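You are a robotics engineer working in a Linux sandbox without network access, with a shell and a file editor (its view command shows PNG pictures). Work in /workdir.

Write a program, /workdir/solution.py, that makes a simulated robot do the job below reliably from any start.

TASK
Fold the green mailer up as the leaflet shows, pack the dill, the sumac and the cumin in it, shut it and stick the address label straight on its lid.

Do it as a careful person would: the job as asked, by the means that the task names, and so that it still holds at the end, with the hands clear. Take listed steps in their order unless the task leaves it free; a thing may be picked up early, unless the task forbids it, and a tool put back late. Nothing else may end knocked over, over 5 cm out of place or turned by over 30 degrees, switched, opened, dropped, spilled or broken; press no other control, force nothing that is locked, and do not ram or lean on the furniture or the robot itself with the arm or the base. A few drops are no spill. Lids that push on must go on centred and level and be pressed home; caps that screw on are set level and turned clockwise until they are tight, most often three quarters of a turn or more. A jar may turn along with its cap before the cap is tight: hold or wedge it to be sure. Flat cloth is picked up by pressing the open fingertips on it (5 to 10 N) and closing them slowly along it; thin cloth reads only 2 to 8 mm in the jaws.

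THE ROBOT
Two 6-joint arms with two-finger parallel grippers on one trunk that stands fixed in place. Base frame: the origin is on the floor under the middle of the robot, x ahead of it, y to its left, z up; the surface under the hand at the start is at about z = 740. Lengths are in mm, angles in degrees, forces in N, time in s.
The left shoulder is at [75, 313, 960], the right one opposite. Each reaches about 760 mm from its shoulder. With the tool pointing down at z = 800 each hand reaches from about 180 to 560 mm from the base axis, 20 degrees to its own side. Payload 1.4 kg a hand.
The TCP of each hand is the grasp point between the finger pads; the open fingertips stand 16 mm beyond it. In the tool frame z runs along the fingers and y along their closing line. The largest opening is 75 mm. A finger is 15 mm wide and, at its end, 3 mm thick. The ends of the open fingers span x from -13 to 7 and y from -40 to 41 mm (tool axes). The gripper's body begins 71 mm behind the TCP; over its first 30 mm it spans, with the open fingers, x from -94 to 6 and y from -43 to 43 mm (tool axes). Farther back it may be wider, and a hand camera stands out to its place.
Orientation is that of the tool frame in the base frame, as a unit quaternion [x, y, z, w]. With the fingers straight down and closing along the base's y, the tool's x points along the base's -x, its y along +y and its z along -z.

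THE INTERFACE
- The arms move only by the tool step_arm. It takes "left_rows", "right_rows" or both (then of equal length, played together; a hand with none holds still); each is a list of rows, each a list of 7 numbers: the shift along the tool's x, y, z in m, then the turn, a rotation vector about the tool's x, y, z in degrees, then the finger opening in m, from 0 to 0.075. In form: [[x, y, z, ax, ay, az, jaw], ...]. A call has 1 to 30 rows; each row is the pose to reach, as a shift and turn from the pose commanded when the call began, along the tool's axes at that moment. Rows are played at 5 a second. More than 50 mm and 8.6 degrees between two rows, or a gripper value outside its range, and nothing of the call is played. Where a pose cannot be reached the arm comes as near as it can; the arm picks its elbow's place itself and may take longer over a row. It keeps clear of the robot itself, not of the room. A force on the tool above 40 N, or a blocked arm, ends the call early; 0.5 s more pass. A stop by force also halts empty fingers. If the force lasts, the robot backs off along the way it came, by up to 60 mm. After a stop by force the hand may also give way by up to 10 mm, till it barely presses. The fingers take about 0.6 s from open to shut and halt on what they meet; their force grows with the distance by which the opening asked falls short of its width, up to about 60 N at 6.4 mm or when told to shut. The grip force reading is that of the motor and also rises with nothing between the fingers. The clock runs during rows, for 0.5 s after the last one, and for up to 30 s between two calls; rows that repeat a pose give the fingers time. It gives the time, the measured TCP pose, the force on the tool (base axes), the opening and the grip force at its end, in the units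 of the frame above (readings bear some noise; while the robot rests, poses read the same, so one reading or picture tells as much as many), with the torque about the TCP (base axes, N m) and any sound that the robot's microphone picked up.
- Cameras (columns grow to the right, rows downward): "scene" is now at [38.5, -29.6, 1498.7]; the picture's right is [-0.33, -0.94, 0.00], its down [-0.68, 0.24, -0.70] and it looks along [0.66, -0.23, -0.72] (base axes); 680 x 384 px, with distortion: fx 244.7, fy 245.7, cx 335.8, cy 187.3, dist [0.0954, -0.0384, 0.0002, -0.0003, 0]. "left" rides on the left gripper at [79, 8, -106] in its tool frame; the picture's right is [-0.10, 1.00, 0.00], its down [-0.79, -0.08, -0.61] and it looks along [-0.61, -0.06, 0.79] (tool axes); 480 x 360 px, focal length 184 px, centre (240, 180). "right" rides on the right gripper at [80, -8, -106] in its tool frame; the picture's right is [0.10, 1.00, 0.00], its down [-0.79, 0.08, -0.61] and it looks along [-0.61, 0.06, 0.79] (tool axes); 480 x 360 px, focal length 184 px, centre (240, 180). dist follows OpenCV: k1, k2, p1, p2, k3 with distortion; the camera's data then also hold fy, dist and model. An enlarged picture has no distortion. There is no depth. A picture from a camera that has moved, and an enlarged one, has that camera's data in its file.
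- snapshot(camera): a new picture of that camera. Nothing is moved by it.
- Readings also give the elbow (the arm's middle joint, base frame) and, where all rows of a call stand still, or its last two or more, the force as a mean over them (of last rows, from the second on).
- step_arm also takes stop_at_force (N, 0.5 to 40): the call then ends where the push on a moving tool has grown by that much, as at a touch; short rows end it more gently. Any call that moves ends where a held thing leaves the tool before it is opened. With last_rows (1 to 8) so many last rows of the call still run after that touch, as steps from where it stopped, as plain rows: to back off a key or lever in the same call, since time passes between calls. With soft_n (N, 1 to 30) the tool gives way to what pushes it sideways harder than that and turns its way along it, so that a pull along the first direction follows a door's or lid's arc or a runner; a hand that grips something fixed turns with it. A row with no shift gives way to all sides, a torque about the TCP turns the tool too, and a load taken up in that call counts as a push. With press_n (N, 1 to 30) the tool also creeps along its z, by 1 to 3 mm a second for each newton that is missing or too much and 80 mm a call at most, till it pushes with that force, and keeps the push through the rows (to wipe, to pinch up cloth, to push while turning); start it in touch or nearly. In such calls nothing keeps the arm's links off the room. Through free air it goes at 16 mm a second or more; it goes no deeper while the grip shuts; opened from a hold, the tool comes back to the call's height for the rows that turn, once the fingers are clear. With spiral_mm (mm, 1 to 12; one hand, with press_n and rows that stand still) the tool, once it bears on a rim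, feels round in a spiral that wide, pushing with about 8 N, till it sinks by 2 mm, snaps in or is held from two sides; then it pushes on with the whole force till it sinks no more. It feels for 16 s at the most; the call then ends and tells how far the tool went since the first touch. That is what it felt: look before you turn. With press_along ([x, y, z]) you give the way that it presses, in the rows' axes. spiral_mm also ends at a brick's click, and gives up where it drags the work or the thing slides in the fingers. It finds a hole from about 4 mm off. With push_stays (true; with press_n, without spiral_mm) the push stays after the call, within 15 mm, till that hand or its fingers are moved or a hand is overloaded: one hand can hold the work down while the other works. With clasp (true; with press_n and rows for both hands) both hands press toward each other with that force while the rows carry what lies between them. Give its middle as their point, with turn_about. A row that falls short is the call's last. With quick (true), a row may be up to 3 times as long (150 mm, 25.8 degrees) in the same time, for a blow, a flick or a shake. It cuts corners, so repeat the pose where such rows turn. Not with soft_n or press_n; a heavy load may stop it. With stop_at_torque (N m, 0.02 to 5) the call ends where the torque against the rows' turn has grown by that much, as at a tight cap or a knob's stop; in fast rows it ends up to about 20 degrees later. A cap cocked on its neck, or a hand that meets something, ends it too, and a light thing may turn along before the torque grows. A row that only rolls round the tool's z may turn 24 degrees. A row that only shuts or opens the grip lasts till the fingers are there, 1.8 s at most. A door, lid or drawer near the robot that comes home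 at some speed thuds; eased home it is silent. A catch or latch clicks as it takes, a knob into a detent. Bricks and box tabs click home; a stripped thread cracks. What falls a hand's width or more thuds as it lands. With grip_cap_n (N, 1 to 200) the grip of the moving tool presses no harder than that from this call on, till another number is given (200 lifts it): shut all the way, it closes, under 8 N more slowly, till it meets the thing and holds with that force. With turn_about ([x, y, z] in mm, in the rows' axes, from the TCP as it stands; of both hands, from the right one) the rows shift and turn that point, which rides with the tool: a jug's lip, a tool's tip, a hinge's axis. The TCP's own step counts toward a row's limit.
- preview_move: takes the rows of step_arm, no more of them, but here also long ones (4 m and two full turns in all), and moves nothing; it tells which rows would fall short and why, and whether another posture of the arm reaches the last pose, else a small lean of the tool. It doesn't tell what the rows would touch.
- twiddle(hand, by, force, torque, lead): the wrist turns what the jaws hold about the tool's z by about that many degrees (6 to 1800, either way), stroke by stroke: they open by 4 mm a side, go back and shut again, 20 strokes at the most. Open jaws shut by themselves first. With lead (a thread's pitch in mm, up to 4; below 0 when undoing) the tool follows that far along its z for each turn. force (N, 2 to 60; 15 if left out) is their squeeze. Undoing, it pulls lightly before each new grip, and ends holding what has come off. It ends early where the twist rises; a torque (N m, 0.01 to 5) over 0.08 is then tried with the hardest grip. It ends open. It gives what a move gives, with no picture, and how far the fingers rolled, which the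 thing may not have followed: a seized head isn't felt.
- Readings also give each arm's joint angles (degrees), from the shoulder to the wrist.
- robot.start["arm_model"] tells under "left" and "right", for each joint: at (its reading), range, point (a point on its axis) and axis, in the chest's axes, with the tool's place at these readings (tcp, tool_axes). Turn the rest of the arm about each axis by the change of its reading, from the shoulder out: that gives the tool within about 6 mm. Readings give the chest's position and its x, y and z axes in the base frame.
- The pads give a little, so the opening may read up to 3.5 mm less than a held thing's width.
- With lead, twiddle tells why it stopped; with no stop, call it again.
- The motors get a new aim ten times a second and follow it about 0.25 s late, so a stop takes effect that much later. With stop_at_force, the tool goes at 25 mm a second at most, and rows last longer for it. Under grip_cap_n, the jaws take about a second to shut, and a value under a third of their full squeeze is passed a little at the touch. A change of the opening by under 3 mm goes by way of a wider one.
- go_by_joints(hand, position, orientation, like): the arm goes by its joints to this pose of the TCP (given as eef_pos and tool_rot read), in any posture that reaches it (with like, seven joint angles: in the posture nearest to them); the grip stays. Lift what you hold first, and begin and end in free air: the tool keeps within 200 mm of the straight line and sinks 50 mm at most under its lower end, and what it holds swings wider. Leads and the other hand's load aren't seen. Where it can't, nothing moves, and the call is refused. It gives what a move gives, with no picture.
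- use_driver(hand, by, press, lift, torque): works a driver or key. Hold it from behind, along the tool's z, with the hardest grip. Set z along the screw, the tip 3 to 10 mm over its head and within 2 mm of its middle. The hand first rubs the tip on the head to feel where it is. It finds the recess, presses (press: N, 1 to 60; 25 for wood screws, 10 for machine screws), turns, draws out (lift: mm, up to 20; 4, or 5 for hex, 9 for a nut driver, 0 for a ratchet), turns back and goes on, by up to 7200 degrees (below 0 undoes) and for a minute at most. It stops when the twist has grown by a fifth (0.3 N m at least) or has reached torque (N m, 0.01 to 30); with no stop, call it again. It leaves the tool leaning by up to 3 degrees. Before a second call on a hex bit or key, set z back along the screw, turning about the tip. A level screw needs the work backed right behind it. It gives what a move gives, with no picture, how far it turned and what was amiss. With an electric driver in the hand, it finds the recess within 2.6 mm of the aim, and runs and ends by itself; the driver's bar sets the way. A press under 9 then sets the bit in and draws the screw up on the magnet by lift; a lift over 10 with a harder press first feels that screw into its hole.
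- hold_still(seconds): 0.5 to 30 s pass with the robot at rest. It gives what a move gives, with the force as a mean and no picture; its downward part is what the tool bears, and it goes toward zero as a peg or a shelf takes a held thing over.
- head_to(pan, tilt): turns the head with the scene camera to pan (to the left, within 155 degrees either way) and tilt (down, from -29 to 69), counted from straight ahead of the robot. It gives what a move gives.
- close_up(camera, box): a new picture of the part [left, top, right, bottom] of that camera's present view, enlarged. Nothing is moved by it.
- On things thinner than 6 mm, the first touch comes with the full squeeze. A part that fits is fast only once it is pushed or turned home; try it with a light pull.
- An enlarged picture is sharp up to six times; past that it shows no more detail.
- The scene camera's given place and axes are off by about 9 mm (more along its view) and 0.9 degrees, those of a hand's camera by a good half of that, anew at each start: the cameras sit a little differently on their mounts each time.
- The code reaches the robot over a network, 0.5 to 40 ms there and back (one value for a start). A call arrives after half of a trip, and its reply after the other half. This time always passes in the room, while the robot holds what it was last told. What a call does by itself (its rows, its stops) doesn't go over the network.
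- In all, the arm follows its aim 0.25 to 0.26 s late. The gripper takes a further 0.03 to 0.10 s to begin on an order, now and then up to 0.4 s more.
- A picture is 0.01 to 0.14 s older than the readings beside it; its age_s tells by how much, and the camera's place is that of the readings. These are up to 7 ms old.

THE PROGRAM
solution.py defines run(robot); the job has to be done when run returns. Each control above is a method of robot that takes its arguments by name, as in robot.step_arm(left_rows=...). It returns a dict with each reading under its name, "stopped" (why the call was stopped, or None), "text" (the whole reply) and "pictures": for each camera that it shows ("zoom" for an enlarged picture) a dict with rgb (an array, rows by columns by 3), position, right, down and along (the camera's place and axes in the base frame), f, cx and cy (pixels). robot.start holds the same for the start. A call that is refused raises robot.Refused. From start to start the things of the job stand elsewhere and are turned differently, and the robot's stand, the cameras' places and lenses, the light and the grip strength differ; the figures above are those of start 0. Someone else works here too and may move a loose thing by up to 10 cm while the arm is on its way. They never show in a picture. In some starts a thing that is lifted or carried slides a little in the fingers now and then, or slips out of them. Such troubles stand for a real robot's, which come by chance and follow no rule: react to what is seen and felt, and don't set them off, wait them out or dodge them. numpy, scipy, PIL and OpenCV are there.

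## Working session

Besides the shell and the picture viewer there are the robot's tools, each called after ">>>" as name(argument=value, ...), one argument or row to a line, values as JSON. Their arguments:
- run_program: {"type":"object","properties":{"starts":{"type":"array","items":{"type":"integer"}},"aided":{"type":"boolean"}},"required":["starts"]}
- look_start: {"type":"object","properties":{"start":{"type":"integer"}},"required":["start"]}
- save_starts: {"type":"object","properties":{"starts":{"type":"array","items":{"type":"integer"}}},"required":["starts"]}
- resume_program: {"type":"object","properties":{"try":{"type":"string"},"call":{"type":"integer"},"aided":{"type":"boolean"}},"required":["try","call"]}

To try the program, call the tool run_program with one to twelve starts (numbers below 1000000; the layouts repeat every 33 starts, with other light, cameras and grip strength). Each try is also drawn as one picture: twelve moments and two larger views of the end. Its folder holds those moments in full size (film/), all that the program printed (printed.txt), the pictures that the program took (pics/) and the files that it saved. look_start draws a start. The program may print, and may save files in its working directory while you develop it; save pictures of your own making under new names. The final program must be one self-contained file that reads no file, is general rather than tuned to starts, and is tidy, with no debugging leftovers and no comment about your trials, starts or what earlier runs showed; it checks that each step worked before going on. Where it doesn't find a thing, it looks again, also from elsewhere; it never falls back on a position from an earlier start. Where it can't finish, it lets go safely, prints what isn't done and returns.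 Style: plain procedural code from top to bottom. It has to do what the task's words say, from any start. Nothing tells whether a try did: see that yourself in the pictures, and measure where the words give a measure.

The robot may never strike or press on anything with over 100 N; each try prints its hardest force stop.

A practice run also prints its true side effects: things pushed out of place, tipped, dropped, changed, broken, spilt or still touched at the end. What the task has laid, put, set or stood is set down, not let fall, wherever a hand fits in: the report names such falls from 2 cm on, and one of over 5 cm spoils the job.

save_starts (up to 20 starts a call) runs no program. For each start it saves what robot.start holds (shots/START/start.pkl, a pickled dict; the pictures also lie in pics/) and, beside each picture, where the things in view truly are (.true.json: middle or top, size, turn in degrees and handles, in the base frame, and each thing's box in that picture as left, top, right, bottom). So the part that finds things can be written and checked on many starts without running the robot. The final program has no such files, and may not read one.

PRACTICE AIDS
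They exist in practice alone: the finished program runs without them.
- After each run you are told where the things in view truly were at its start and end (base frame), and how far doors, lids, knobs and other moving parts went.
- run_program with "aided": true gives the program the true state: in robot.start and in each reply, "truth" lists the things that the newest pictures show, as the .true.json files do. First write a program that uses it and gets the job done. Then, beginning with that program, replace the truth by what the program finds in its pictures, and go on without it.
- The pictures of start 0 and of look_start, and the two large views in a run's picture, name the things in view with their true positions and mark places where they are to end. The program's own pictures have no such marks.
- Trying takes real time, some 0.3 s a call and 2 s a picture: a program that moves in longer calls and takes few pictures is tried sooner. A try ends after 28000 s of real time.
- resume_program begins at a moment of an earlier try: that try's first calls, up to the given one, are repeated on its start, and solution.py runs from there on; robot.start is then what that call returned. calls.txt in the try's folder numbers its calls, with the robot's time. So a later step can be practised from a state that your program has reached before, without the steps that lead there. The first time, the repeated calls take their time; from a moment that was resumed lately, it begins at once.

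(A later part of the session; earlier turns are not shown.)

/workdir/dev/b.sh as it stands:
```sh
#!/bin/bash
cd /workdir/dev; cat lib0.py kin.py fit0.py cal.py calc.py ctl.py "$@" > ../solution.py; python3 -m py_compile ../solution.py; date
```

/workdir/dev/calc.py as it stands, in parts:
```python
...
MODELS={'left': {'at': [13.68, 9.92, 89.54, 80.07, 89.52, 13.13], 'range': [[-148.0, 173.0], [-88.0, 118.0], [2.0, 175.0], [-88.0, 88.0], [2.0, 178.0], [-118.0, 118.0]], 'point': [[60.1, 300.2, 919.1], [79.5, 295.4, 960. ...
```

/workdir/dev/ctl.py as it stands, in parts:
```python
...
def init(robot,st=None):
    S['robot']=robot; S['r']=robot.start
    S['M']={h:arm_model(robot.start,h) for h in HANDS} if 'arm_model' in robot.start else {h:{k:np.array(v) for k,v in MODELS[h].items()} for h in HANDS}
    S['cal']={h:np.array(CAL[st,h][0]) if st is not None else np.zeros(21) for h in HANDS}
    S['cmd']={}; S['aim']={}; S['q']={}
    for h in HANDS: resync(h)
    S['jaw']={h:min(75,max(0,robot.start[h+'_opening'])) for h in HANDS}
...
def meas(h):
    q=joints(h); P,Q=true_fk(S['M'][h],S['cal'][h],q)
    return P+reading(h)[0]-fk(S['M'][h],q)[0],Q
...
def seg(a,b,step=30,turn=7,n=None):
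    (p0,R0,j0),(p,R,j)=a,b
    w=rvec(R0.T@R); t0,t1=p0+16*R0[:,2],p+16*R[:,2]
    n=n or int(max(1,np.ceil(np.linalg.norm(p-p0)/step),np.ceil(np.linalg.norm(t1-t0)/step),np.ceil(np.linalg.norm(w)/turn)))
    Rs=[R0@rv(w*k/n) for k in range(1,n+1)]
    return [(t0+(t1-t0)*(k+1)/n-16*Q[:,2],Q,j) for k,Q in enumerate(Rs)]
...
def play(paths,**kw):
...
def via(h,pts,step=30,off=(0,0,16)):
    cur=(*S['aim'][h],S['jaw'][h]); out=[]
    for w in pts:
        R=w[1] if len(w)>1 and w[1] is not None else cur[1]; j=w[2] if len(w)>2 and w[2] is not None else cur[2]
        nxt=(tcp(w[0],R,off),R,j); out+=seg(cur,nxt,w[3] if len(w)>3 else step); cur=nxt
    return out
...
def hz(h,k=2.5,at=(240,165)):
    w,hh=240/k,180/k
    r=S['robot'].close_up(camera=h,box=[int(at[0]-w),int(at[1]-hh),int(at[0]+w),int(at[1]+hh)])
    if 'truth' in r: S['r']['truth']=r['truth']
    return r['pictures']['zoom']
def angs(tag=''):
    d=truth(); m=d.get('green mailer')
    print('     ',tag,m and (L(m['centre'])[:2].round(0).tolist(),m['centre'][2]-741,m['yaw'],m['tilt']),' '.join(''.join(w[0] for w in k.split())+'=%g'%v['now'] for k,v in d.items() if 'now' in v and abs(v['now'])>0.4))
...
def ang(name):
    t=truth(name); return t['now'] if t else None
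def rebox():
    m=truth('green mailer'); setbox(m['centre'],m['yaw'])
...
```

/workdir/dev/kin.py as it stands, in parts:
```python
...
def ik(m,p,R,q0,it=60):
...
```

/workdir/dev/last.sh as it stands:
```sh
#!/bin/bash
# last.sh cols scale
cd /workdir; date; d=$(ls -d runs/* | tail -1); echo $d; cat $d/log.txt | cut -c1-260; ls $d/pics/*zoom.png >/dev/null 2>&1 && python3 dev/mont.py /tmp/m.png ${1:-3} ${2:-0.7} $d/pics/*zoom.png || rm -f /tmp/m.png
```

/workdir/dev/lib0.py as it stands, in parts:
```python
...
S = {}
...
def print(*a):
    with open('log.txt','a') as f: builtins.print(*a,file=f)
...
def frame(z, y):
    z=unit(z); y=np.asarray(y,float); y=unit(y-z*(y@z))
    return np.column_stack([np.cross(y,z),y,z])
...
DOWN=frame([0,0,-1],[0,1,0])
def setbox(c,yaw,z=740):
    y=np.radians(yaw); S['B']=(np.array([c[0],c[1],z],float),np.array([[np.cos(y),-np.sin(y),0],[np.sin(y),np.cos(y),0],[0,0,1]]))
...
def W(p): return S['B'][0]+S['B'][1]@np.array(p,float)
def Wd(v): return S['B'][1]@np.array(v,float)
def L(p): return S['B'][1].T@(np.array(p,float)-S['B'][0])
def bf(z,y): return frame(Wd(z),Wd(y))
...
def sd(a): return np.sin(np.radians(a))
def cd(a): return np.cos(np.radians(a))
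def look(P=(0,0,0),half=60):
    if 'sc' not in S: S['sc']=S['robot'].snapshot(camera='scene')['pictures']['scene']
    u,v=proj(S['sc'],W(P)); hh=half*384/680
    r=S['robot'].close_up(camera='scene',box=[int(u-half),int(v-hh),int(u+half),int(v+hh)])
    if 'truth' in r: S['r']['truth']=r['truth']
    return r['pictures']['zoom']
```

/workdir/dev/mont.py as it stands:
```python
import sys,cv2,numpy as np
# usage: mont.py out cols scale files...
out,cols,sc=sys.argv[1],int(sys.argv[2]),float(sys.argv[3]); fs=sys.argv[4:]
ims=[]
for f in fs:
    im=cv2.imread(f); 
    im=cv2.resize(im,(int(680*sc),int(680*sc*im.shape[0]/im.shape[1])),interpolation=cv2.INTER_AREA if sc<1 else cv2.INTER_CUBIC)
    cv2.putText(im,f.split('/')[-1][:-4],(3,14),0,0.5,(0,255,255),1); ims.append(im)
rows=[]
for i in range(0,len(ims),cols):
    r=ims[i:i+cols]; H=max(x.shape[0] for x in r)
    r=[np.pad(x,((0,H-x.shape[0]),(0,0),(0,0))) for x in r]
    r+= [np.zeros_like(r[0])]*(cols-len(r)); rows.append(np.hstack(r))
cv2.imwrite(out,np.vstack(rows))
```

>>> run_program(
  starts=[27],
  aided=true,
)

```text
start 27: the program ran to its end; ended at 49 s after 35 calls; force stops 0; side effects: parcel is still touched; picture: runs/015_start27/film.png
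truly, at the start (base frame, mm): green mailer middle [412.0, 40.0, 741.0], turned -95.0 degrees; dill middle [583.0, 469.0, 759.0], turned 109.0 degrees; green mailer inside top [416.0, 40.0, 743.0], turned -95.0 degrees; sumac middle [503.0, 441.0, 759.0], turned 109.0 degrees; cumin middle [422.0, 414.0, 759.0], turned 109.0 degrees; address label middle [474.0, -328.0, 815.0], turned -94.0 degrees; label feeder middle [521.0, -331.0, 777.0], turned -94.0 degrees; green mailer right inner wall middle [397.0, -138.0, 741.0], turned to 0.0 degrees (shut 90.0, open 0.0); green mailer right wall top middle [399.0, -109.0, 741.0], turned to -0.0 degrees (shut 90.0, open 0.0); white parcel board middle [503.0, 441.0, 744.0], turned 109.0 degrees; green mailer right outer wall middle [402.0, -79.0, 741.0], turned to -0.0 degrees (shut 90.0, open 0.0); green mailer right front ear middle [332.0, -63.0, 741.0], turned to -0.0 degrees (shut 90.0, open 0.0); green mailer right back ear middle [474.0, -75.0, 741.0], turned to 0.0 degrees (shut 90.0, open 0.0)
truly, at the end (base frame, mm): green mailer middle [412.0, 38.0, 741.0], turned -95.0 degrees; dill middle [583.0, 469.0, 759.0], turned 109.0 degrees; green mailer inside top [416.0, 38.0, 743.0], turned -95.0 degrees; sumac middle [503.0, 441.0, 759.0], turned 109.0 degrees; cumin middle [422.0, 414.0, 759.0], turned 109.0 degrees; address label middle [474.0, -328.0, 815.0], turned -94.0 degrees; green mailer right outer wall middle [402.0, -81.0, 742.0], turned to 0.2 degrees (shut 90.0, open 0.0); green mailer right wall top middle [399.0, -111.0, 742.0], turned to -0.3 degrees (shut 90.0, open 0.0); green mailer back wall middle [485.0, 32.0, 741.0], turned to 0.0 degrees (shut 90.0, open 0.0); green mailer right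 inner wall middle [396.0, -140.0, 742.0], turned to -0.1 degrees (shut 90.0, open 0.0); green mailer right back ear middle [474.0, -77.0, 741.0], turned to 0.0 degrees (shut 90.0, open 0.0); green mailer front wall middle [340.0, 45.0, 742.0], turned to -0.0 degrees (shut 90.0, open 0.0); green mailer right front ear middle [331.0, -65.0, 742.0], turned to 0.0 degrees (shut 90.0, open 0.0); green mailer left back ear middle [493.0, 141.0, 742.0], turned to 0.0 degrees (shut 90.0, open 0.0); green mailer left outer wall middle [423.0, 158.0, 741.0], turned to 0.0 degrees (shut 90.0, open 0.0); green mailer lid middle [556.0, 26.0, 741.0], turned to -0.0 degrees (shut 90.0, open 0.0)
truly, parts that move: green mailer right inner wall turns from 90 (shut) to 0 (open) degrees: 0 at the start, -0.1 to 7.1 on the way, -0.1 at the end; green mailer right wall top turns from 90 (shut) to 0 (open) degrees: -0 at the start, -0.3 to 7.6 on the way, -0.3 at the end; green mailer right outer wall turns from 90 (shut) to 0 (open) degrees: -0 at the start, -0 to 3.6 on the way, 0.2 at the end; green mailer right front ear turns from 90 (shut) to 0 (open) degrees: -0 at the start, -0 to -0 on the way, 0 at the end; green mailer right back ear turns from 90 (shut) to 0 (open) degrees: 0 at the start, 0 to 0 on the way, 0 at the end; green mailer back wall turns from 90 (shut) to 0 (open) degrees: -0 at the start, -0 to -0 on the way, 0 at the end; green mailer front wall turns from 90 (shut) to 0 (open) degrees: 0 at the start, 0 to 0 on the way, -0 at the end; green mailer left back ear turns from 90 (shut) to 0 (open) degrees: 0 at the start, 0 to 0 on the way, 0 at the end
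```

```bash
cd /workdir; dev/last.sh 2 0.8
```

```text
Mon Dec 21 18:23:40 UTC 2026
runs/015_start27
 l t 8.1 tip [-0.7 23.1  0.6] cmd [ 0. 25. -8.] rot [-0.7 -0.5  0.1] F [-5.  -2.4 14.1] op 0.0
 r t 8.1 tip [208.3  25.9   0.1] cmd [206.  25.  -2.] rot [ 0.3 -0.3  0.2] F [-0.3  0.2  1.9] op 0.1
 r t 10.9 tip [201.9  25.    7.6] cmd [186.  25.  12.] rot [ 0.3 -3.6  0.9] F [ 5.1  2.9 -2.7] op 0.1
       ([0.0, 0.0], 0.0, -95.0, 0) riw=2.6 rwt=2.7 row=1
 r t 12.0 tip [199.5  24.7  20.9] cmd [183.  25.  25.] rot [ 0.2 -3.7  1. ] F [ 5.4  2.2 -1. ] op 0.1
       ([0.0, 0.0], 0.0, -95.0, 0) riw=7.1 rwt=7.6 row=3.6
 r t 13.2 tip [180.   23.8  33.3] cmd [175.  25.  35.] rot [ 0.  -1.2  0.3] F [-1.8  4.  -1.9] op 0.1
       ([0.0, 0.0], 0.0, -95.0, 0) 
 r t 14.4 tip [164.3  22.7  32. ] cmd [160.  25.  35.] rot [-0.6 -1.4 -0.5] F [-2.8  3.4 -1.5] op 0.1
       ([0.0, 0.0], 0.0, -95.0, 0) 
 r t 15.7 tip [143.   24.5  30.6] cmd [140.  25.  30.] rot [-0.2 -1.2 -0.3] F [-0.  -0.8  1.8] op 0.1
       ([0.0, 0.0], 0.0, -95.0, 0) 
push45 r t 17.0 tip [126.3  23.4  27.4] cmd [124.1  25.   26.9] rot [-0.2 -0.4  0.3] F [ 1.8 -4.2  1.1] op 0.1
       ([0.0, 0.0], 0.0, -95.0, 0) 
  rel r t 17.9 tip [134.6  24.3   9.6] cmd [132.7  25.    7.9] rot [-0.5 -0.6 -0.6] F [0.6 0.1 1.5] op 0.1
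       ([0.0, 0.0], 0.0, -95.0, 0) 
push70 r t 20.0 tip [110.   25.   34.7] cmd [110.4  25.   37.6] rot [0.  0.1 0.5] F [-1.1  1.2 -1.4] op 0.1
       ([0.0, 0.0], 0.0, -95.0, 0) 
  rel r t 21.2 tip [132.3  24.1  16. ] cmd [130.9  25.   14.7] rot [-0.4 -0.5 -0.6] F [-0.3 -0.   1.1] op 0.1
       ([0.0, 0.0], 0.0, -95.0, 0) 
push90 r t 23.7 tip [96.3 25.9 41.6] cmd [97.  25.  41.4] rot [0.4 0.5 0.5] F [ 0.8 -2.4 -0.8] op 0.1
       ([0.0, 0.0], 0.0, -95.0, 0) 
  rel r t 25.3 tip [134.5  25.3   9.5] cmd [132.7  25.    7.9] rot [-0.3 -0.4 -0.6] F [-0.1 -0.5  2.4] op 0.1
       ([1.0, 0.0], 0.0, -95.0, 0) 
push110 r t 28.1 tip [82.5 25.4 42.2] cmd [83.1 25.  40.4] rot [0.3 0.6 0.6] F [ 2.2 -4.8  1.8] op 0.1
       ([1.0, 0.0], 0.0, -95.0, 0) 
  rel r t 29.6 tip [129.   25.2  23.1] cmd [128.1  25.   21.1] rot [-0.2 -0.5 -0.6] F [ 0.2 -0.4  2.6] op 0.1
       ([1.0, 0.0], 0.0, -95.0, 0) 
push130 r t 32.4 tip [70.8 23.3 37.3] cmd [70.4 25.  34.6] rot [-0.4  0.   0.5] F [ 1.6 -4.2  1.5] op 0.1
       ([1.0, 0.0], 0.0, -95.0, 0) 
  rel r t 33.9 tip [121.1  24.5  30.4] cmd [119.2  25.   31.9] rot [-0.7 -0.7 -0.9] F [-0.5  1.6 -1.1] op 0.1
       ([1.0, 0.0], 0.0, -95.0, 0) 
push150 r t 36.7 tip [61.2 22.7 27.3] cmd [60.4 25.  24.9] rot [-0.5  0.2  0.7] F [ 2. -5.  2.] op 0.1
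       ([1.0, 0.0], 0.0, -95.0, 0) 
  rel r t 38.3 tip [108.1  27.3  36.4] cmd [107.2  25.   39. ] rot [ 0.  -0.5 -0.7] F [-2.3  3.4 -1.4] op 0.1
       ([1.0, 0.0], 0.0, -95.0, 0) 
       ([1.0, 0.0], 0.0, -95.0, 0) 
       ([2.0, 0.0], 0.0, -95.0, 0) 
       ([2.0, 0.0], 0.0, -95.0, 0) 
```

```bash
cd /workdir/dev; cat > e8.py <<'EOF'
def pinch(P,u,phi,jaw,cam):
    # P: inner finger tip (box), u: unit dir from inner finger to the free edge, phi: roll up
    u=np.array(u,float); Z=np.array([0,0,1.]); e=u*cd(phi)+Z*sd(phi); z=-Z*cd(phi)+u*sd(phi)
    R=bf(z,e)
    if R[:,0]@Wd(cam)<0: R=bf(z,-e)
    return (W(np.array(P)+e*jaw/2)-16*R[:,2],R,jaw)
def goto(h,*poses,step=30):
    cur=(*S['aim'][h],S['jaw'][h]); out=[]
    for p in poses: out+=seg(cur,p,step); cur=p
    return out
def rp(h,u,tag=''):
    p,R=meas(h); r=S['r']; j=r[h+'_opening']; y=R[:,1]*np.sign(R[:,1]@Wd(u))
    t=p+16*R[:,2]
    print(tag,'t',r['clock'],'in',L(t-y*j/2),'out',L(t+y*j/2),'F',S['B'][1].T@np.array(r[h+'_wrist_force']),'op',j,'g',r[h+'_grip_force'])
    angs()
def run(robot):
    init(robot,27); rebox()
    S['r']=robot.head_to(pan=0, tilt=62)
    u=[0,-1,0]; cam=[1,0,0]; X=50; h='right'
    play({'left':via('left',[([-200,0,200],DOWN,0)]),h:goto(h,pinch([X,-29,100],u,-3,74,cam),pinch([X,-29,12],u,-3,74,cam))}); rp(h,u)
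    play({h:goto(h,pinch([X,-29,0],u,-3,74,cam),step=3)}); rp(h,u)
    play({h:goto(h,pinch([X,-31,-2],u,-3,66,cam),step=2)}); rp(h,u); hz(h,1.5)
    for th,d in((3,11),(8,10),(15,9),(25,8),(35,7),(45,6)):
        a,b=d+52*cd(th),52*sd(th)-2.8
        play({h:goto(h,pinch([X,-46.5+d,-5],u,np.degrees(np.arctan2(b,a)),np.hypot(a,b),cam),step=2)}); rp(h,u,th)
        if th in(8,25,45): hz(h,1.5)
    p,R=S['aim'][h]
    play({h:[(p,R,70),(p,R,70),(p+[0,0,10],R,70),(p+[0,0,30],R,70)]}); rp(h,u)
    S['r']=robot.hold_still(seconds=2); angs(); look()
EOF
./b.sh e8.py
```

```text
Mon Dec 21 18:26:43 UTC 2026
```

>>> run_program(
  starts=[27],
  aided=true,
)

```text
start 27: the program crashed; ended at 14 s after 13 calls; force stops 0; side effects: parcel is still touched; picture: runs/016_start27/film.png
truly, at the start (base frame, mm): green mailer middle [412.0, 40.0, 741.0], turned -95.0 degrees; dill middle [583.0, 469.0, 759.0], turned 109.0 degrees; green mailer inside top [416.0, 40.0, 743.0], turned -95.0 degrees; sumac middle [503.0, 441.0, 759.0], turned 109.0 degrees; cumin middle [422.0, 414.0, 759.0], turned 109.0 degrees; address label middle [474.0, -328.0, 815.0], turned -94.0 degrees; label feeder middle [521.0, -331.0, 777.0], turned -94.0 degrees; green mailer right inner wall middle [397.0, -138.0, 741.0], turned to 0.0 degrees (shut 90.0, open 0.0); green mailer right wall top middle [399.0, -109.0, 741.0], turned to -0.0 degrees (shut 90.0, open 0.0); white parcel board middle [503.0, 441.0, 744.0], turned 109.0 degrees; green mailer right outer wall middle [402.0, -79.0, 741.0], turned to -0.0 degrees (shut 90.0, open 0.0); green mailer right front ear middle [332.0, -63.0, 741.0], turned to -0.0 degrees (shut 90.0, open 0.0); green mailer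 right back ear middle [474.0, -75.0, 741.0], turned to 0.0 degrees (shut 90.0, open 0.0)
truly, at the end (base frame, mm): green mailer middle [411.0, 40.0, 741.0], turned -95.0 degrees; dill middle [583.0, 469.0, 759.0], turned 109.0 degrees; green mailer inside top [415.0, 40.0, 743.0], turned -95.0 degrees; sumac middle [503.0, 441.0, 759.0], turned 109.0 degrees; cumin middle [422.0, 414.0, 759.0], turned 109.0 degrees; address label middle [474.0, -328.0, 815.0], turned -94.0 degrees; green mailer front wall middle [339.0, 47.0, 742.0], turned to 0.9 degrees (shut 90.0, open 0.0); green mailer right front ear middle [330.0, -63.0, 742.0], turned to 0.0 degrees (shut 90.0, open 0.0); green mailer right outer wall middle [400.0, -79.0, 742.0], turned to 0.2 degrees (shut 90.0, open 0.0); green mailer right wall top middle [397.0, -109.0, 742.0], turned to -0.0 degrees (shut 90.0, open 0.0); green mailer back wall middle [484.0, 33.0, 742.0], turned to -0.0 degrees (shut 90.0, open 0.0); green mailer right back ear middle [472.0, -76.0, 742.0], turned to 0.0 degrees (shut 90.0, open 0.0); green mailer left front ear middle [350.0, 156.0, 742.0], turned to -0.0 degrees (shut 90.0, open 0.0); green mailer left outer wall middle [422.0, 160.0, 742.0], turned to 0.1 degrees (shut 90.0, open 0.0); green mailer left back ear middle [492.0, 143.0, 742.0], turned to 0.0 degrees (shut 90.0, open 0.0); green mailer lid middle [555.0, 27.0, 742.0], turned to -0.0 degrees (shut 90.0, open 0.0)
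truly, parts that move: green mailer right inner wall turns from 90 (shut) to 0 (open) degrees: 0 at the start, 0 to 0 on the way, -0 at the end; green mailer right wall top turns from 90 (shut) to 0 (open) degrees: -0 at the start, -0 to -0 on the way, -0 at the end; green mailer right outer wall turns from 90 (shut) to 0 (open) degrees: -0 at the start, -0 to 0.2 on the way, 0.2 at the end; green mailer right front ear turns from 90 (shut) to 0 (open) degrees: -0 at the start, -0 to -0 on the way, 0 at the end; green mailer right back ear turns from 90 (shut) to 0 (open) degrees: 0 at the start, 0 to 0 on the way, 0 at the end; green mailer front wall turns from 90 (shut) to 0 (open) degrees: 0 at the start, 0 to 2 on the way, 0.9 at the end; green mailer back wall turns from 90 (shut) to 0 (open) degrees: -0 at the start, -0 to -0 on the way, -0 at the end; green mailer left front ear turns from 90 (shut) to 0 (open) degrees: -0 at the start, -0 to -0 on the way, -0 at the end
Traceback (most recent call last):
  File "solution.py", line 336, in run
    play({h:goto(h,pinch([X,-46.5+d,-5],u,np.degrees(np.arctan2(b,a)),np.hypot(a,b),cam),step=2)}); rp(h,u,th)
    ~~~~^^^^^^^^^^^^^^^^^^^^^^^^^^^^^^^^^^^^^^^^^^^^^^^^^^^^^^^^^^^^^^^^^^^^^^^^^^^^^^^^^^^^^^^^^^
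  File "solution.py", line 266, in play
    r=S['r']=S['robot'].step_arm(**a,**kw)
             ~~~~~~~~~~~~~~~~~~~^^^^^^^^^^
Refused: row 2 steps farther than a row can; nothing moved
```

```bash
cd /workdir; dev/last.sh 3 0.8
```

```text
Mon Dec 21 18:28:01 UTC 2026
runs/016_start27
 t 5.2 in [ 51.8 -31.8  15.3] out [  51.3 -106.8   12.6] F [ 0.5 -1.3  0. ] op 75.1 g 0.1
       ([0.0, 0.0], 0.0, -95.0, 0) 
 t 6.6 in [ 50.2 -30.2   3.1] out [  49.6 -105.2   -0.2] F [-1.   0.1  4.6] op 75.1 g 0.0
       ([0.0, 0.0], 0.0, -95.0, 0) 
 t 7.6 in [ 50.4 -33.8   2.3] out [ 49.9 -99.5  -0.8] F [ 2.3 -5.2  6.6] op 65.8 g 0.1
       ([0.0, -1.0], 0.0, -95.0, 0) 
3 t 8.6 in [ 50.2 -34.7   1.3] out [ 49.7 -98.    0.3] F [ 1.8 -4.2 10.9] op 63.4 g 2.0
       ([0.0, 0.0], 0.0, -95.0, 0) fw=2
8 t 10.0 in [ 50.3 -34.9   1.5] out [ 49.2 -96.9   5.2] F [ 2.4 -3.4  9.2] op 62.1 g 0.1
       ([0.0, 0.0], 0.0, -95.0, 0) fw=0.9
15 t 11.6 in [ 50.9 -36.    2. ] out [ 49.9 -95.2  11.6] F [ 2.5 -1.9  8.3] op 60.0 g 0.2
       ([0.0, 0.0], 0.0, -95.0, 0) fw=0.9
25 t 12.7 in [ 51.1 -36.5   2. ] out [ 50.  -91.7  20.2] F [ 1.9 -2.3  9.4] op 58.1 g 0.1
       ([0.0, 0.0], 0.0, -95.0, 0) fw=0.9
35 t 13.9 in [ 50.2 -38.2   2.9] out [ 49.2 -88.   29.3] F [ 1.  -1.   9.5] op 56.4 g 0.0
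       ([0.0, -1.0], 0.0, -95.0, 0) fw=0.9
UNREACH right [ 50.  -55.   23.3] [ 41.9  80.1  30.3  88.   67.5 -48.7] 15.7
UNREACH right [ 50.  -53.5  23.9] [ 41.1  90.1   9.8  88.   65.8 -50.3] 90.0
UNREACH right [ 50.  -51.9  24.5] [ 40.4  90.2   9.8  88.   64.1 -51.9] 96.3
```

```bash
cd /workdir/dev; sed -n '1,/^def run/p' e8.py | head -n -1 >> ctl.py; cat > e8.py <<'EOF'
def run(robot):
    init(robot,27); rebox()
    S['r']=robot.head_to(pan=0, tilt=62)
    u=[0,-1,0]; cam=[1,0,0]; X=50; h='right'
    play({'left':via('left',[([-200,0,200],DOWN,0)]),h:goto(h,pinch([X,-27,100],u,-3,75,cam),pinch([X,-27,12],u,-3,75,cam))}); rp(h,u)
    for cap in(8,14,200):
        print('CAP',cap)
        play({h:goto(h,pinch([X,-27,12],u,-3,75,cam),step=10)})
        play({h:goto(h,pinch([X,-27,0],u,-3,75,cam),step=4)}); rp(h,u)
        play({h:goto(h,pinch([X,-30,-1],u,-3,68,cam),step=2)}); rp(h,u)
        play({h:goto(h,pinch([X,-30,-7],u,-3,68,cam),step=2)}); rp(h,u)
        for th,d in((-1,13),(3,11),(8,9),(15,7),(25,6),(35,5)):
            a,b=d+52*cd(th),52*sd(th)-2.8
            p,R,j=pinch([X,-46.5+d,-7],u,np.degrees(np.arctan2(b,a)),np.hypot(a,b),cam)
            play({h:goto(h,(p,R,j if cap==200 else 45),step=2)},grip_cap_n=cap); rp(h,u,th)
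            if th in(-1,8,35): hz(h,1.5)
            if th>=8 and ang('front wall')<2: break
        p,R=S['aim'][h]
        play({h:[(p,R,72),(p,R,72),(p+[0,0,10],R,72),(p+[0,0,30],R,72)]},grip_cap_n=200); rp(h,u); rebox()
        if ang('front wall')>5: break
    S['r']=robot.hold_still(seconds=2); angs(); look()
EOF
./b.sh e8.py
```

```text
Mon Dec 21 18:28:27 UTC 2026
```

>>> run_program(
  starts=[27],
  aided=true,
)

```text
start 27: the program ran to its end; ended at 38 s after 36 calls; force stops 0; side effects: none; picture: runs/017_start27/film.png
truly, at the start (base frame, mm): green mailer middle [412.0, 40.0, 741.0], turned -95.0 degrees; dill middle [583.0, 469.0, 759.0], turned 109.0 degrees; green mailer inside top [416.0, 40.0, 743.0], turned -95.0 degrees; sumac middle [503.0, 441.0, 759.0], turned 109.0 degrees; cumin middle [422.0, 414.0, 759.0], turned 109.0 degrees; address label middle [474.0, -328.0, 815.0], turned -94.0 degrees; label feeder middle [521.0, -331.0, 777.0], turned -94.0 degrees; green mailer right inner wall middle [397.0, -138.0, 741.0], turned to 0.0 degrees (shut 90.0, open 0.0); green mailer right wall top middle [399.0, -109.0, 741.0], turned to -0.0 degrees (shut 90.0, open 0.0); white parcel board middle [503.0, 441.0, 744.0], turned 109.0 degrees; green mailer right outer wall middle [402.0, -79.0, 741.0], turned to -0.0 degrees (shut 90.0, open 0.0); green mailer right front ear middle [332.0, -63.0, 741.0], turned to -0.0 degrees (shut 90.0, open 0.0); green mailer right back ear middle [474.0, -75.0, 741.0], turned to 0.0 degrees (shut 90.0, open 0.0)
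truly, at the end (base frame, mm): green mailer middle [421.0, 37.0, 742.0], turned -95.0 degrees; dill middle [583.0, 469.0, 759.0], turned 109.0 degrees; sumac middle [503.0, 441.0, 759.0], turned 109.0 degrees; cumin middle [422.0, 414.0, 759.0], turned 109.0 degrees; address label middle [474.0, -328.0, 815.0], turned -94.0 degrees; green mailer front wall middle [348.0, 44.0, 742.0], turned to 0.7 degrees (shut 90.0, open 0.0); green mailer right front ear middle [340.0, -66.0, 742.0], turned to 0.2 degrees (shut 90.0, open 0.0); green mailer right outer wall middle [410.0, -82.0, 742.0], turned to 0.2 degrees (shut 90.0, open 0.0); green mailer right wall top middle [407.0, -112.0, 742.0], turned to -0.0 degrees (shut 90.0, open 0.0); green mailer right inner wall middle [405.0, -141.0, 742.0], turned to -0.0 degrees (shut 90.0, open 0.0); green mailer back wall middle [493.0, 31.0, 741.0], turned to 0.0 degrees (shut 90.0, open 0.0); green mailer right back ear middle [482.0, -78.0, 742.0], turned to 0.0 degrees (shut 90.0, open 0.0); green mailer left front ear middle [359.0, 153.0, 742.0], turned to 0.0 degrees (shut 90.0, open 0.0); green mailer left outer wall middle [431.0, 157.0, 742.0], turned to 0.2 degrees (shut 90.0, open 0.0); green mailer left inner wall middle [436.0, 215.0, 742.0], turned to -0.0 degrees (shut 90.0, open 0.0); green mailer left wall top middle [434.0, 187.0, 742.0], turned to -0.0 degrees (shut 90.0, open 0.0)
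truly, parts that move: green mailer right inner wall turns from 90 (shut) to 0 (open) degrees: 0 at the start, 0 to 0 on the way, -0 at the end; green mailer right wall top turns from 90 (shut) to 0 (open) degrees: -0 at the start, -0 to -0 on the way, -0 at the end; green mailer right outer wall turns from 90 (shut) to 0 (open) degrees: -0 at the start, -0 to 0.2 on the way, 0.2 at the end; green mailer right front ear turns from 90 (shut) to 0 (open) degrees: -0 at the start, -0 to 0.2 on the way, 0.2 at the end; green mailer right back ear turns from 90 (shut) to 0 (open) degrees: 0 at the start, 0 to 0 on the way, 0 at the end; green mailer front wall turns from 90 (shut) to 0 (open) degrees: 0 at the start, 0 to 7.2 on the way, 0.7 at the end; green mailer back wall turns from 90 (shut) to 0 (open) degrees: -0 at the start, -0.1 to 0.1 on the way, 0 at the end; green mailer left front ear turns from 90 (shut) to 0 (open) degrees: -0 at the start, -0 to -0 on the way, 0 at the end
```

```bash
cd /workdir; dev/last.sh 3 0.8
```

```text
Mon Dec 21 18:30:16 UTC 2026
runs/017_start27
 t 5.3 in [ 52.2 -30.7  15.3] out [  51.5 -105.8   12.6] F [ 0.2 -1.   0.2] op 75.1 g 0.1
       ([0.0, 0.0], 0.0, -95.0, 0) 
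CAP 8
 t 7.2 in [ 49.9 -29.3   2.9] out [  49.2 -104.3   -0.3] F [-0.3 -0.4  5.4] op 75.1 g 0.1
       ([0.0, 0.0], 0.0, -95.0, 0) 
 t 8.4 in [ 50.  -32.    2.8] out [ 49.3 -99.9  -0.4] F [ 0.6 -1.6  5.5] op 68.0 g 0.0
       ([0.0, -1.0], 0.0, -95.0, 0) 
 t 9.6 in [ 50.7 -32.3   1.5] out [  50.1 -100.2   -1.6] F [-1.7  0.1 15.7] op 68.0 g 0.0
       ([0.0, -1.0], 0.0, -95.0, 0) 
-1 t 10.6 in [ 50.6 -37.4   1.2] out [ 50.2 -98.7  -1.7] F [-3.7 -0.2 16.3] op 61.4 g 5.8
       ([0.0, -1.0], 0.0, -95.0, 0) 
3 t 12.4 in [ 50.5 -37.7   1.1] out [ 50.  -98.6   0.9] F [-2.6 -2.6 14. ] op 60.9 g 6.0
       ([0.0, -1.0], 0.0, -95.0, 0) fw=2.7
8 t 13.4 in [ 50.6 -37.7   1.2] out [ 50.1 -98.5   5. ] F [ 1.6 -4.7 12.4] op 60.9 g 4.5
       ([0.0, -1.0], 0.0, -95.0, 0) fw=7.2
15 t 14.9 in [ 50.6 -41.8   1.4] out [ 50.  -88.4   9.2] F [-3.1  0.9 12.3] op 47.2 g 0.0
       ([0.0, -3.0], 0.0, -95.0, 0) 
 t 16.4 in [ 48.4 -34.3  18. ] out [  47.9 -105.3   31.6] F [-0.7  0.7 -1. ] op 72.3 g 0.1
       ([0.0, -3.0], 1.0, -95.0, 0) 
CAP 14
 t 18.5 in [ 49.3 -28.4   2.9] out [  49.9 -103.2   -0.5] F [0.7 0.6 5.5] op 74.9 g 0.1
       ([0.0, 0.0], 1.0, -95.0, 0) 
 t 19.3 in [ 49.8 -31.3   2.5] out [ 50.1 -99.1  -0.7] F [ 2.3 -0.9  6.6] op 67.9 g 0.8
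       ([0.0, -1.0], 0.0, -95.0, 0) 
 t 20.5 in [ 50.5 -31.6   1.4] out [ 50.9 -99.3  -1.7] F [-2.3  1.9 16. ] op 67.8 g 0.3
       ([0.0, -1.0], 0.0, -95.0, 0) 
-1 t 21.4 in [ 51.3 -38.5   1.2] out [ 51.1 -97.8  -1.6] F [-1.6 -2.7 18.6] op 59.4 g 6.5
       ([0.0, -1.0], 0.0, -95.0, 0) 
3 t 22.4 in [ 51.9 -41.1   1.2] out [ 51.4 -97.4   0.8] F [ 0.8 -4.8 14. ] op 56.3 g 8.4
       ([0.0, 0.0], 0.0, -95.0, 0) fw=2.8
8 t 23.9 in [ 51.7 -46.9   1.4] out [ 51.1 -92.3   4.8] F [-3.5 -0.4 12.3] op 45.6 g 0.1
       ([-0.0, 1.0], 1.0, -95.0, 0) 
 t 25.5 in [ 49.2 -33.5  18.4] out [  48.3 -104.8   24.2] F [-1.8 -0.3 -2.6] op 71.6 g 0.1
       ([1.0, 6.0], 1.0, -95.0, 0) low=0.5
CAP 200
 t 27.6 in [ 49.7 -28.2   2.7] out [  50.2 -103.    -0.3] F [0.3 0.1 2.8] op 74.9 g 0.0
       ([0.0, 0.0], 0.0, -95.0, 0) low=0.5
 t 28.9 in [ 50.4 -30.2   2.1] out [ 50.6 -98.1  -0.9] F [ 0.7 -0.5  7.5] op 67.9 g 2.0
       ([0.0, 0.0], 0.0, -95.0, 0) 
 t 30.2 in [ 51.1 -30.3   1.4] out [ 51.3 -98.1  -1.6] F [ 0.5 -0.1 15.9] op 67.9 g 1.3
       ([0.0, 0.0], 0.0, -95.0, 0) 
-1 t 31.2 in [ 50.3 -33.8   1.4] out [ 50.7 -98.8  -1.7] F [-3.1  2.6 16.9] op 65.0 g 0.0
       ([-0.0, 1.0], 0.0, -95.0, 0) 
3 t 32.7 in [ 50.9 -31.4   1.1] out [ 50.7 -95.8  -0.3] F [ 1.7 -4.4 12.5] op 64.4 g 6.5
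       ([-0.0, 2.0], 0.0, -95.0, 0) fw=1
8 t 34.1 in [ 51.1 -32.8   1.1] out [ 50.7 -93.9   4.1] F [-1.4 -0.4 11.1] op 61.1 g 0.1
       ([-0.0, 5.0], 0.0, -95.0, 0) fw=0.7
 t 35.7 in [ 50.  -29.6  19.3] out [  49.6 -101.7   24.3] F [-1.1 -0.5 -1.8] op 72.3 g 0.1
       ([0.0, 6.0], 1.0, -95.0, 0) fw=0.7
       ([0.0, 0.0], 1.0, -95.0, 0) fw=0.7
```

View /tmp/m.png

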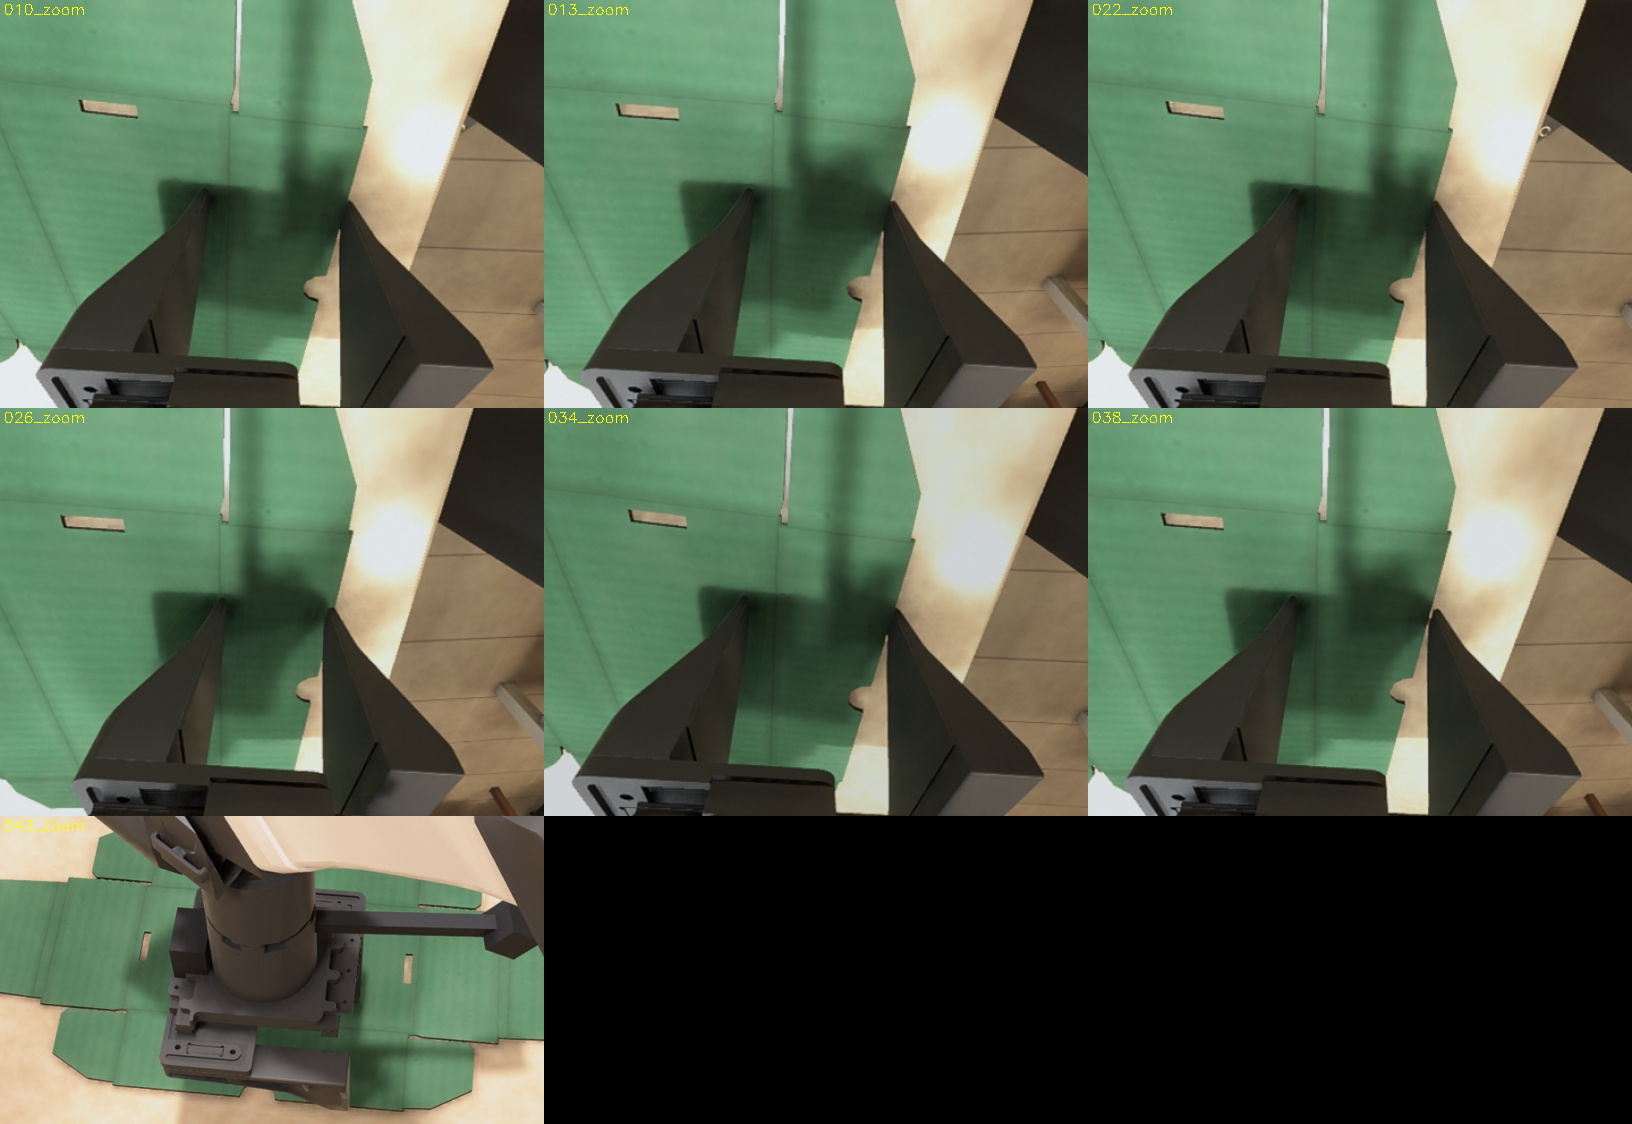

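```bash
cd /workdir/dev; cat > geo.py <<'EOF'
"""offline geometry: hands, blank, distances, drawing (box frame)"""
import numpy as np, mujoco, cv2
from scipy.spatial import ConvexHull
from scipy.spatial.transform import Rotation as Rot
def rv(x): return Rot.from_rotvec(np.radians(x)).as_matrix()
def boxv(x,y,z): return np.array([(a,b,c) for a in x for b in y for c in z],float)
def sect(secs,s): return np.array([(x,s*y,z) for z,x0,t in secs for x in(x0,5) for y in(0,t)],float)
def cyl(r,z0,z1,x=0): return np.array([(x+r*np.cos(a),r*np.sin(a),z) for a in np.arange(12)*np.pi/6 for z in(z0,z1)])
HP={}
for s,n in((1,'p'),(-1,'m')):
    HP['tip'+n]=sect([(16,-7,3),(-10,-30,6)],s); HP['fin'+n]=sect([(-10,-30,6),(-30,-48,13),(-65,-90,22),(-71,-90,22)],s)
HP['body']=boxv((-94,6),(-43,43),(-101,-71)); HP['motor']=cyl(30,-185,-101,-44)
HP['conn']=boxv((-98,-70),(-16,16),(-135,-101))
HP['cam']=boxv((-16,16),(-16,16),(-16,16))@rv([0,-38,0]).T+[88,0,-118]; HP['stalk']=boxv((-20,85),(-14,14),(-135,-119))
T=2.8
POLY={'base':[(-93,-46.5),(93,-46.5),(93,46.5),(-93,46.5)],'fw':[(-89.5,-98.5),(89.5,-98.5),(89.5,-46.5),(-89.5,-46.5)],
 'bw':[(-89.5,99),(89.5,99),(89.5,46.5),(-89.5,46.5)],'lid':[(-81.7,99),(81.7,99),(81.7,188),(-81.7,188)],
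 'tuck':[(s*x,y) for s in(1,-1) for x,y in((77,188),(77,213),(70.7,228.3),(56,234.5))]}
HINGE={'fw':('base',(0,-46.5),(-1,0,0)),'bw':('base',(0,46.5),(1,0,0)),'lid':('bw',(0,99),(1,0,0)),'tuck':('lid',(0,188),(1,0,0))}
for s,n in((1,'r'),(-1,'l')):
    for k,par,x,pl in(('fe','fw',89.5,[(89.5,-96.5),(106,-96),(131,-81),(131,-49),(89.5,-49)]),('be','bw',89.5,[(89.5,96.5),(106,96.5),(131,81),(131,49),(89.5,49)]),
        ('ow','base',93,[(93,-47.7),(145.7,-47.7),(145.7,47.7),(93,47.7)]),('wt',n+'ow',145.7,[(145.7,-43.5),(152.8,-43.2),(152.8,43.2),(145.7,43.5)]),
        ('iw',n+'wt',152.8,[(152.8,-43.2),(202.5,-40.5),(202.5,40.5),(152.8,43.2)]),('wg','lid',81.7,[(81.7,181),(125,166),(125,139),(112,119),(100,108),(81.7,101.5)])):
        POLY[n+k]=[(s*a,b) for a,b in pl]; HINGE[n+k]=(par,(s*x,0),(0,-s,0))
BP={k:np.array([(x,y,z) for x,y in v for z in(0,T)],float) for k,v in POLY.items()}
def panel_poses(A):
    out={'base':(np.zeros(3),np.eye(3))}
    for k,(par,(x,y),ax) in HINGE.items():
        p,R=out[par]; Q=rv(np.array(ax)*A.get(k,0)); o=np.array([x,y,T/2]); out[k]=(p+R@(o-Q@o),R@Q)
    return out
def on(A,k,P):
    p,R=panel_poses(A)[k]; return p+R@np.array(P,float)
PARTS={**{'L'+k:v for k,v in HP.items()},**{'R'+k:v for k,v in HP.items()},**BP}
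xml='<mujoco><asset>'+''.join('<mesh name="%s" vertex="%s"/>'%(k,' '.join('%f'%x for x in (v/1000).ravel())) for k,v in PARTS.items())+'</asset><worldbody>'+''.join('<body name="%s" mocap="true"><geom type="mesh" mesh="%s"/></body>'%(k,k) for k in PARTS)+'</worldbody></mujoco>'
MM=mujoco.MjModel.from_xml_string(xml); DD=mujoco.MjData(MM); ID={k:i for i,k in enumerate(PARTS)}
FACES={}
for k,v in PARTS.items():
    H=ConvexHull(v); f={}
    for s,e in zip(H.simplices,H.equations): f.setdefault(tuple(e.round(3)),set()).update(s)
    FACES[k]=[]
    for e,s in f.items():
        s=list(s); P=v[s]; c=P.mean(0); a=(P[0]-c)/np.linalg.norm(P[0]-c); b=np.cross(e[:3],a)
        FACES[k].append((np.array(e[:3]),P[np.argsort(np.arctan2((P-c)@b,(P-c)@a))]))
def poses(A,hands):
    """hands: {'L':(tip,R,jaw)} tip = tool point (0,0,16) in the box frame"""
    out=dict(panel_poses(A)) if A is not None else {}
    for h,(t,R,j) in hands.items():
        p=np.array(t,float)-16*R[:,2]
        for k in HP: out[h+k]=(p+R[:,1]*j/2*({'p':1,'m':-1}[k[-1]] if k[:3] in('tip','fin') else 0),R)
    return out
def dists(A,hands,lim=25):
    P=poses(A,hands)
    for k,(p,R) in P.items():
        DD.mocap_pos[ID[k]]=p/1000; mujoco.mju_mat2Quat(DD.mocap_quat[ID[k]],np.ascontiguousarray(R).ravel())
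    mujoco.mj_kinematics(MM,DD); out=[]
    def d(a,b):
        if np.linalg.norm(DD.geom_xpos[ID[a]]-DD.geom_xpos[ID[b]])-MM.geom_rbound[ID[a]]-MM.geom_rbound[ID[b]]>lim/1000: return
        x=mujoco.mj_geomDistance(MM,DD,ID[a],ID[b],lim/1000,None)*1000
        if x<lim-1e-3: out.append((round(x,1),a,b))
    for h in hands:
        for k in HP:
            if A is not None:
                for b in BP: d(h+k,b)
            z=(P[h+k][0]+PARTS[h+k]@P[h+k][1].T)[:,2].min()
            if z<lim: out.append((round(float(z),1),h+k,'table'))
    if len(hands)==2:
        for a in HP:
            for b in HP: d('L'+a,'R'+b)
    return sorted(out)
def brief(D,n=8):
    seen={}
    for x,a,b in D:
        key=(a[0],b[0] if b[0] in 'LR' else b)
        seen.setdefault(key,'%s-%s %.1f'%(a,b,x))
    return ', '.join(list(seen.values())[:n])
def draw(A,hands,az=-60,el=30,sc=1.3,c=(0,20,50),size=(520,440),txt=''):
    P=poses(A,hands); W,H=size
    f=np.array([np.cos(np.radians(el))*np.cos(np.radians(az)),np.cos(np.radians(el))*np.sin(np.radians(az)),np.sin(np.radians(el))])
    r=np.array([-np.sin(np.radians(az)),np.cos(np.radians(az)),0]); u=np.cross(f,r)
    im=np.full((H,W,3),225,np.uint8); Z=np.full((H,W),-1e9); yy,xx=np.mgrid[:H,:W]
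    for k,(p,R) in P.items():
        col=np.array((200,110,70) if k[0]=='L' else (70,90,210) if k[0]=='R' else (90,170,90))
        for n,F in FACES[k]:
            n=R@n
            if n@f<=1e-3: continue
            Q=p+F@R.T-c; uv=np.c_[W/2+sc*Q@r,H/2-sc*Q@u]; m=np.zeros((H,W),np.uint8)
            pts=(uv*16).astype(np.int32); cv2.fillConvexPoly(m,pts,1,shift=4); cv2.polylines(m,[pts],True,2,shift=4); i=m>0
            z=np.clip((Q[0]@n-(n@r)*(xx[i]-W/2)/sc+(n@u)*(yy[i]-H/2)/sc)/(n@f),(Q@f).min(),(Q@f).max())
            ok=z>Z[i]; a,b=yy[i][ok],xx[i][ok]; Z[a,b]=z[ok]
            im[a,b]=(col*(0.65+0.35*(n@np.array([.3,-.4,.86])))*np.where(m[a,b]==2,.5,1)[:,None]).clip(0,255)
    cv2.putText(im,txt,(4,14),0,.45,(0,0,0),1); return im
def sheet(ims,cols=3,fn='/tmp/g.png'):
    ims=ims+[ims[0]*0]*(-len(ims)%cols); cv2.imwrite(fn,np.vstack([np.hstack(ims[i:i+cols]) for i in range(0,len(ims),cols)]))
EOF
cat > off.py <<'EOF'
import sys; sys.path.insert(0,'/workdir/dev')
import builtins
for f in('lib0','kin','fit0','cal','calc','ctl'): exec(open('/workdir/dev/%s.py'%f).read())
print=builtins.print
from geo import *
MOD={h:{k:np.array(v) for k,v in MODELS[h[0]=='L' and 'left' or 'right'].items()} for h in 'LR'}
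def hand(cam,lean=(0,0)):
    """cam: azimuth of the camera side (box frame, deg); lean: the hand's top leans toward (X,Y) by this vector (deg)"""
    return rv([-lean[1],lean[0],0])@frame([0,0,-1],[sd(cam),-cd(cam),0])
def reach(h,tip,R,box=(400,0,-90)):
    setbox(box[:2],box[2]); Rw=S['B'][1]@R; p=W(tip)-16*Rw[:,2]; m=MOD[h]; best=None
    d=p-m['point'][0]; a=np.degrees(np.arctan2(d[1],d[0]))
    for j6 in(0,-90,90):
        q,e=ik(m,p,Rw,[a,40,90,45,90,j6],80)
        if best is None or e<best[1]-0.01: best=(q,e)
        if e<0.1: break
    q,e=best; return q,e,np.minimum(q-m['range'][:,0],m['range'][:,1]-q).min()
EOF
cat > t1.py <<'EOF'
exec(open('/workdir/dev/off.py').read())
print(hand(0))
H={'R':([70,-66,0],hand(0,(10,3)),66),'L':([-70,-100,1],hand(180,(-20,-25)),0)}
print(brief(dists({'fw':6},H,40)))
for h,(t,R,j) in H.items(): print(reach(h,t,R,(412,40,-95)))
H2={'R':([70,-66,14],hand(0,(10,25)),72),'L':([-70,-35,38],hand(180,(-20,-35)),0)}
print(brief(dists({'fw':110},H2,40)))
for h,(t,R,j) in H2.items(): print(reach(h,t,R,(412,40,-95)))
sheet([draw({'fw':6},H),draw({'fw':6},H,az=0,el=0),draw({'fw':110},H2,az=-120)])
print(MOD['R']['range'],MOD['R']['point'])
EOF
time python3 t1.py
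```

```text
[[ 1.  0.  0.]
 [ 0. -1.  0.]
 [ 0.  0. -1.]]
Rtipm-base -5.5, Rtipm-table -2.7, Ltipm-table -1.9, Ltipp-fw -0.3, Rtipp-fw 0.4, Lbody-Rbody 9.6, Ltipp-lfe 11.9, Rtipp-rfe 13.2
(array([ 44.6,  43. ,  98. ,  33.3,  81.2, -40. ]), np.float64(0.00259627573016654), np.float64(54.706527236021266))
(array([ 40.7,  19.8, 152.9, -24.7,  88.4, -53.9]), np.float64(0.0008548527288301501), np.float64(22.131383252938804))
Rtipm-base -6.0, Rtipm-table -3.2, Ltipp-fw -2.5, Rfinm-fw 0.0, Rfinm-rfe 0.0, Lfinp-Rfinp 11.2, Ltipp-lfe 12.1, Rtipm-row 18.0
(array([ 38.1,  57.5,  70.9,  63.7,  65.8, -49.5]), np.float64(0.002069260235595834), np.float64(24.303178677931868))
(array([ 36.4,  18.7, 147. , -26. ,  91.1, -59. ]), np.float64(0.0017041142688454627), np.float64(28.00379291473419))
[[-148.  173.]
 [ -88.  118.]
 [   2.  175.]
 [ -88.   88.]
 [   2.  178.]
 [-118.  118.]] [[  60.1 -299.8  919.1]
 [  73.3 -284.8  960. ]
 [ 150.1 -197.5 1197. ]
 [ 316.8   -8.2 1197.5]
 [ 343.3   21.9 1123.8]
 [ 317.2   -7.4 1088.2]]
real	0m3.923s
user	0m1.678s
sys	0m0.332s
```

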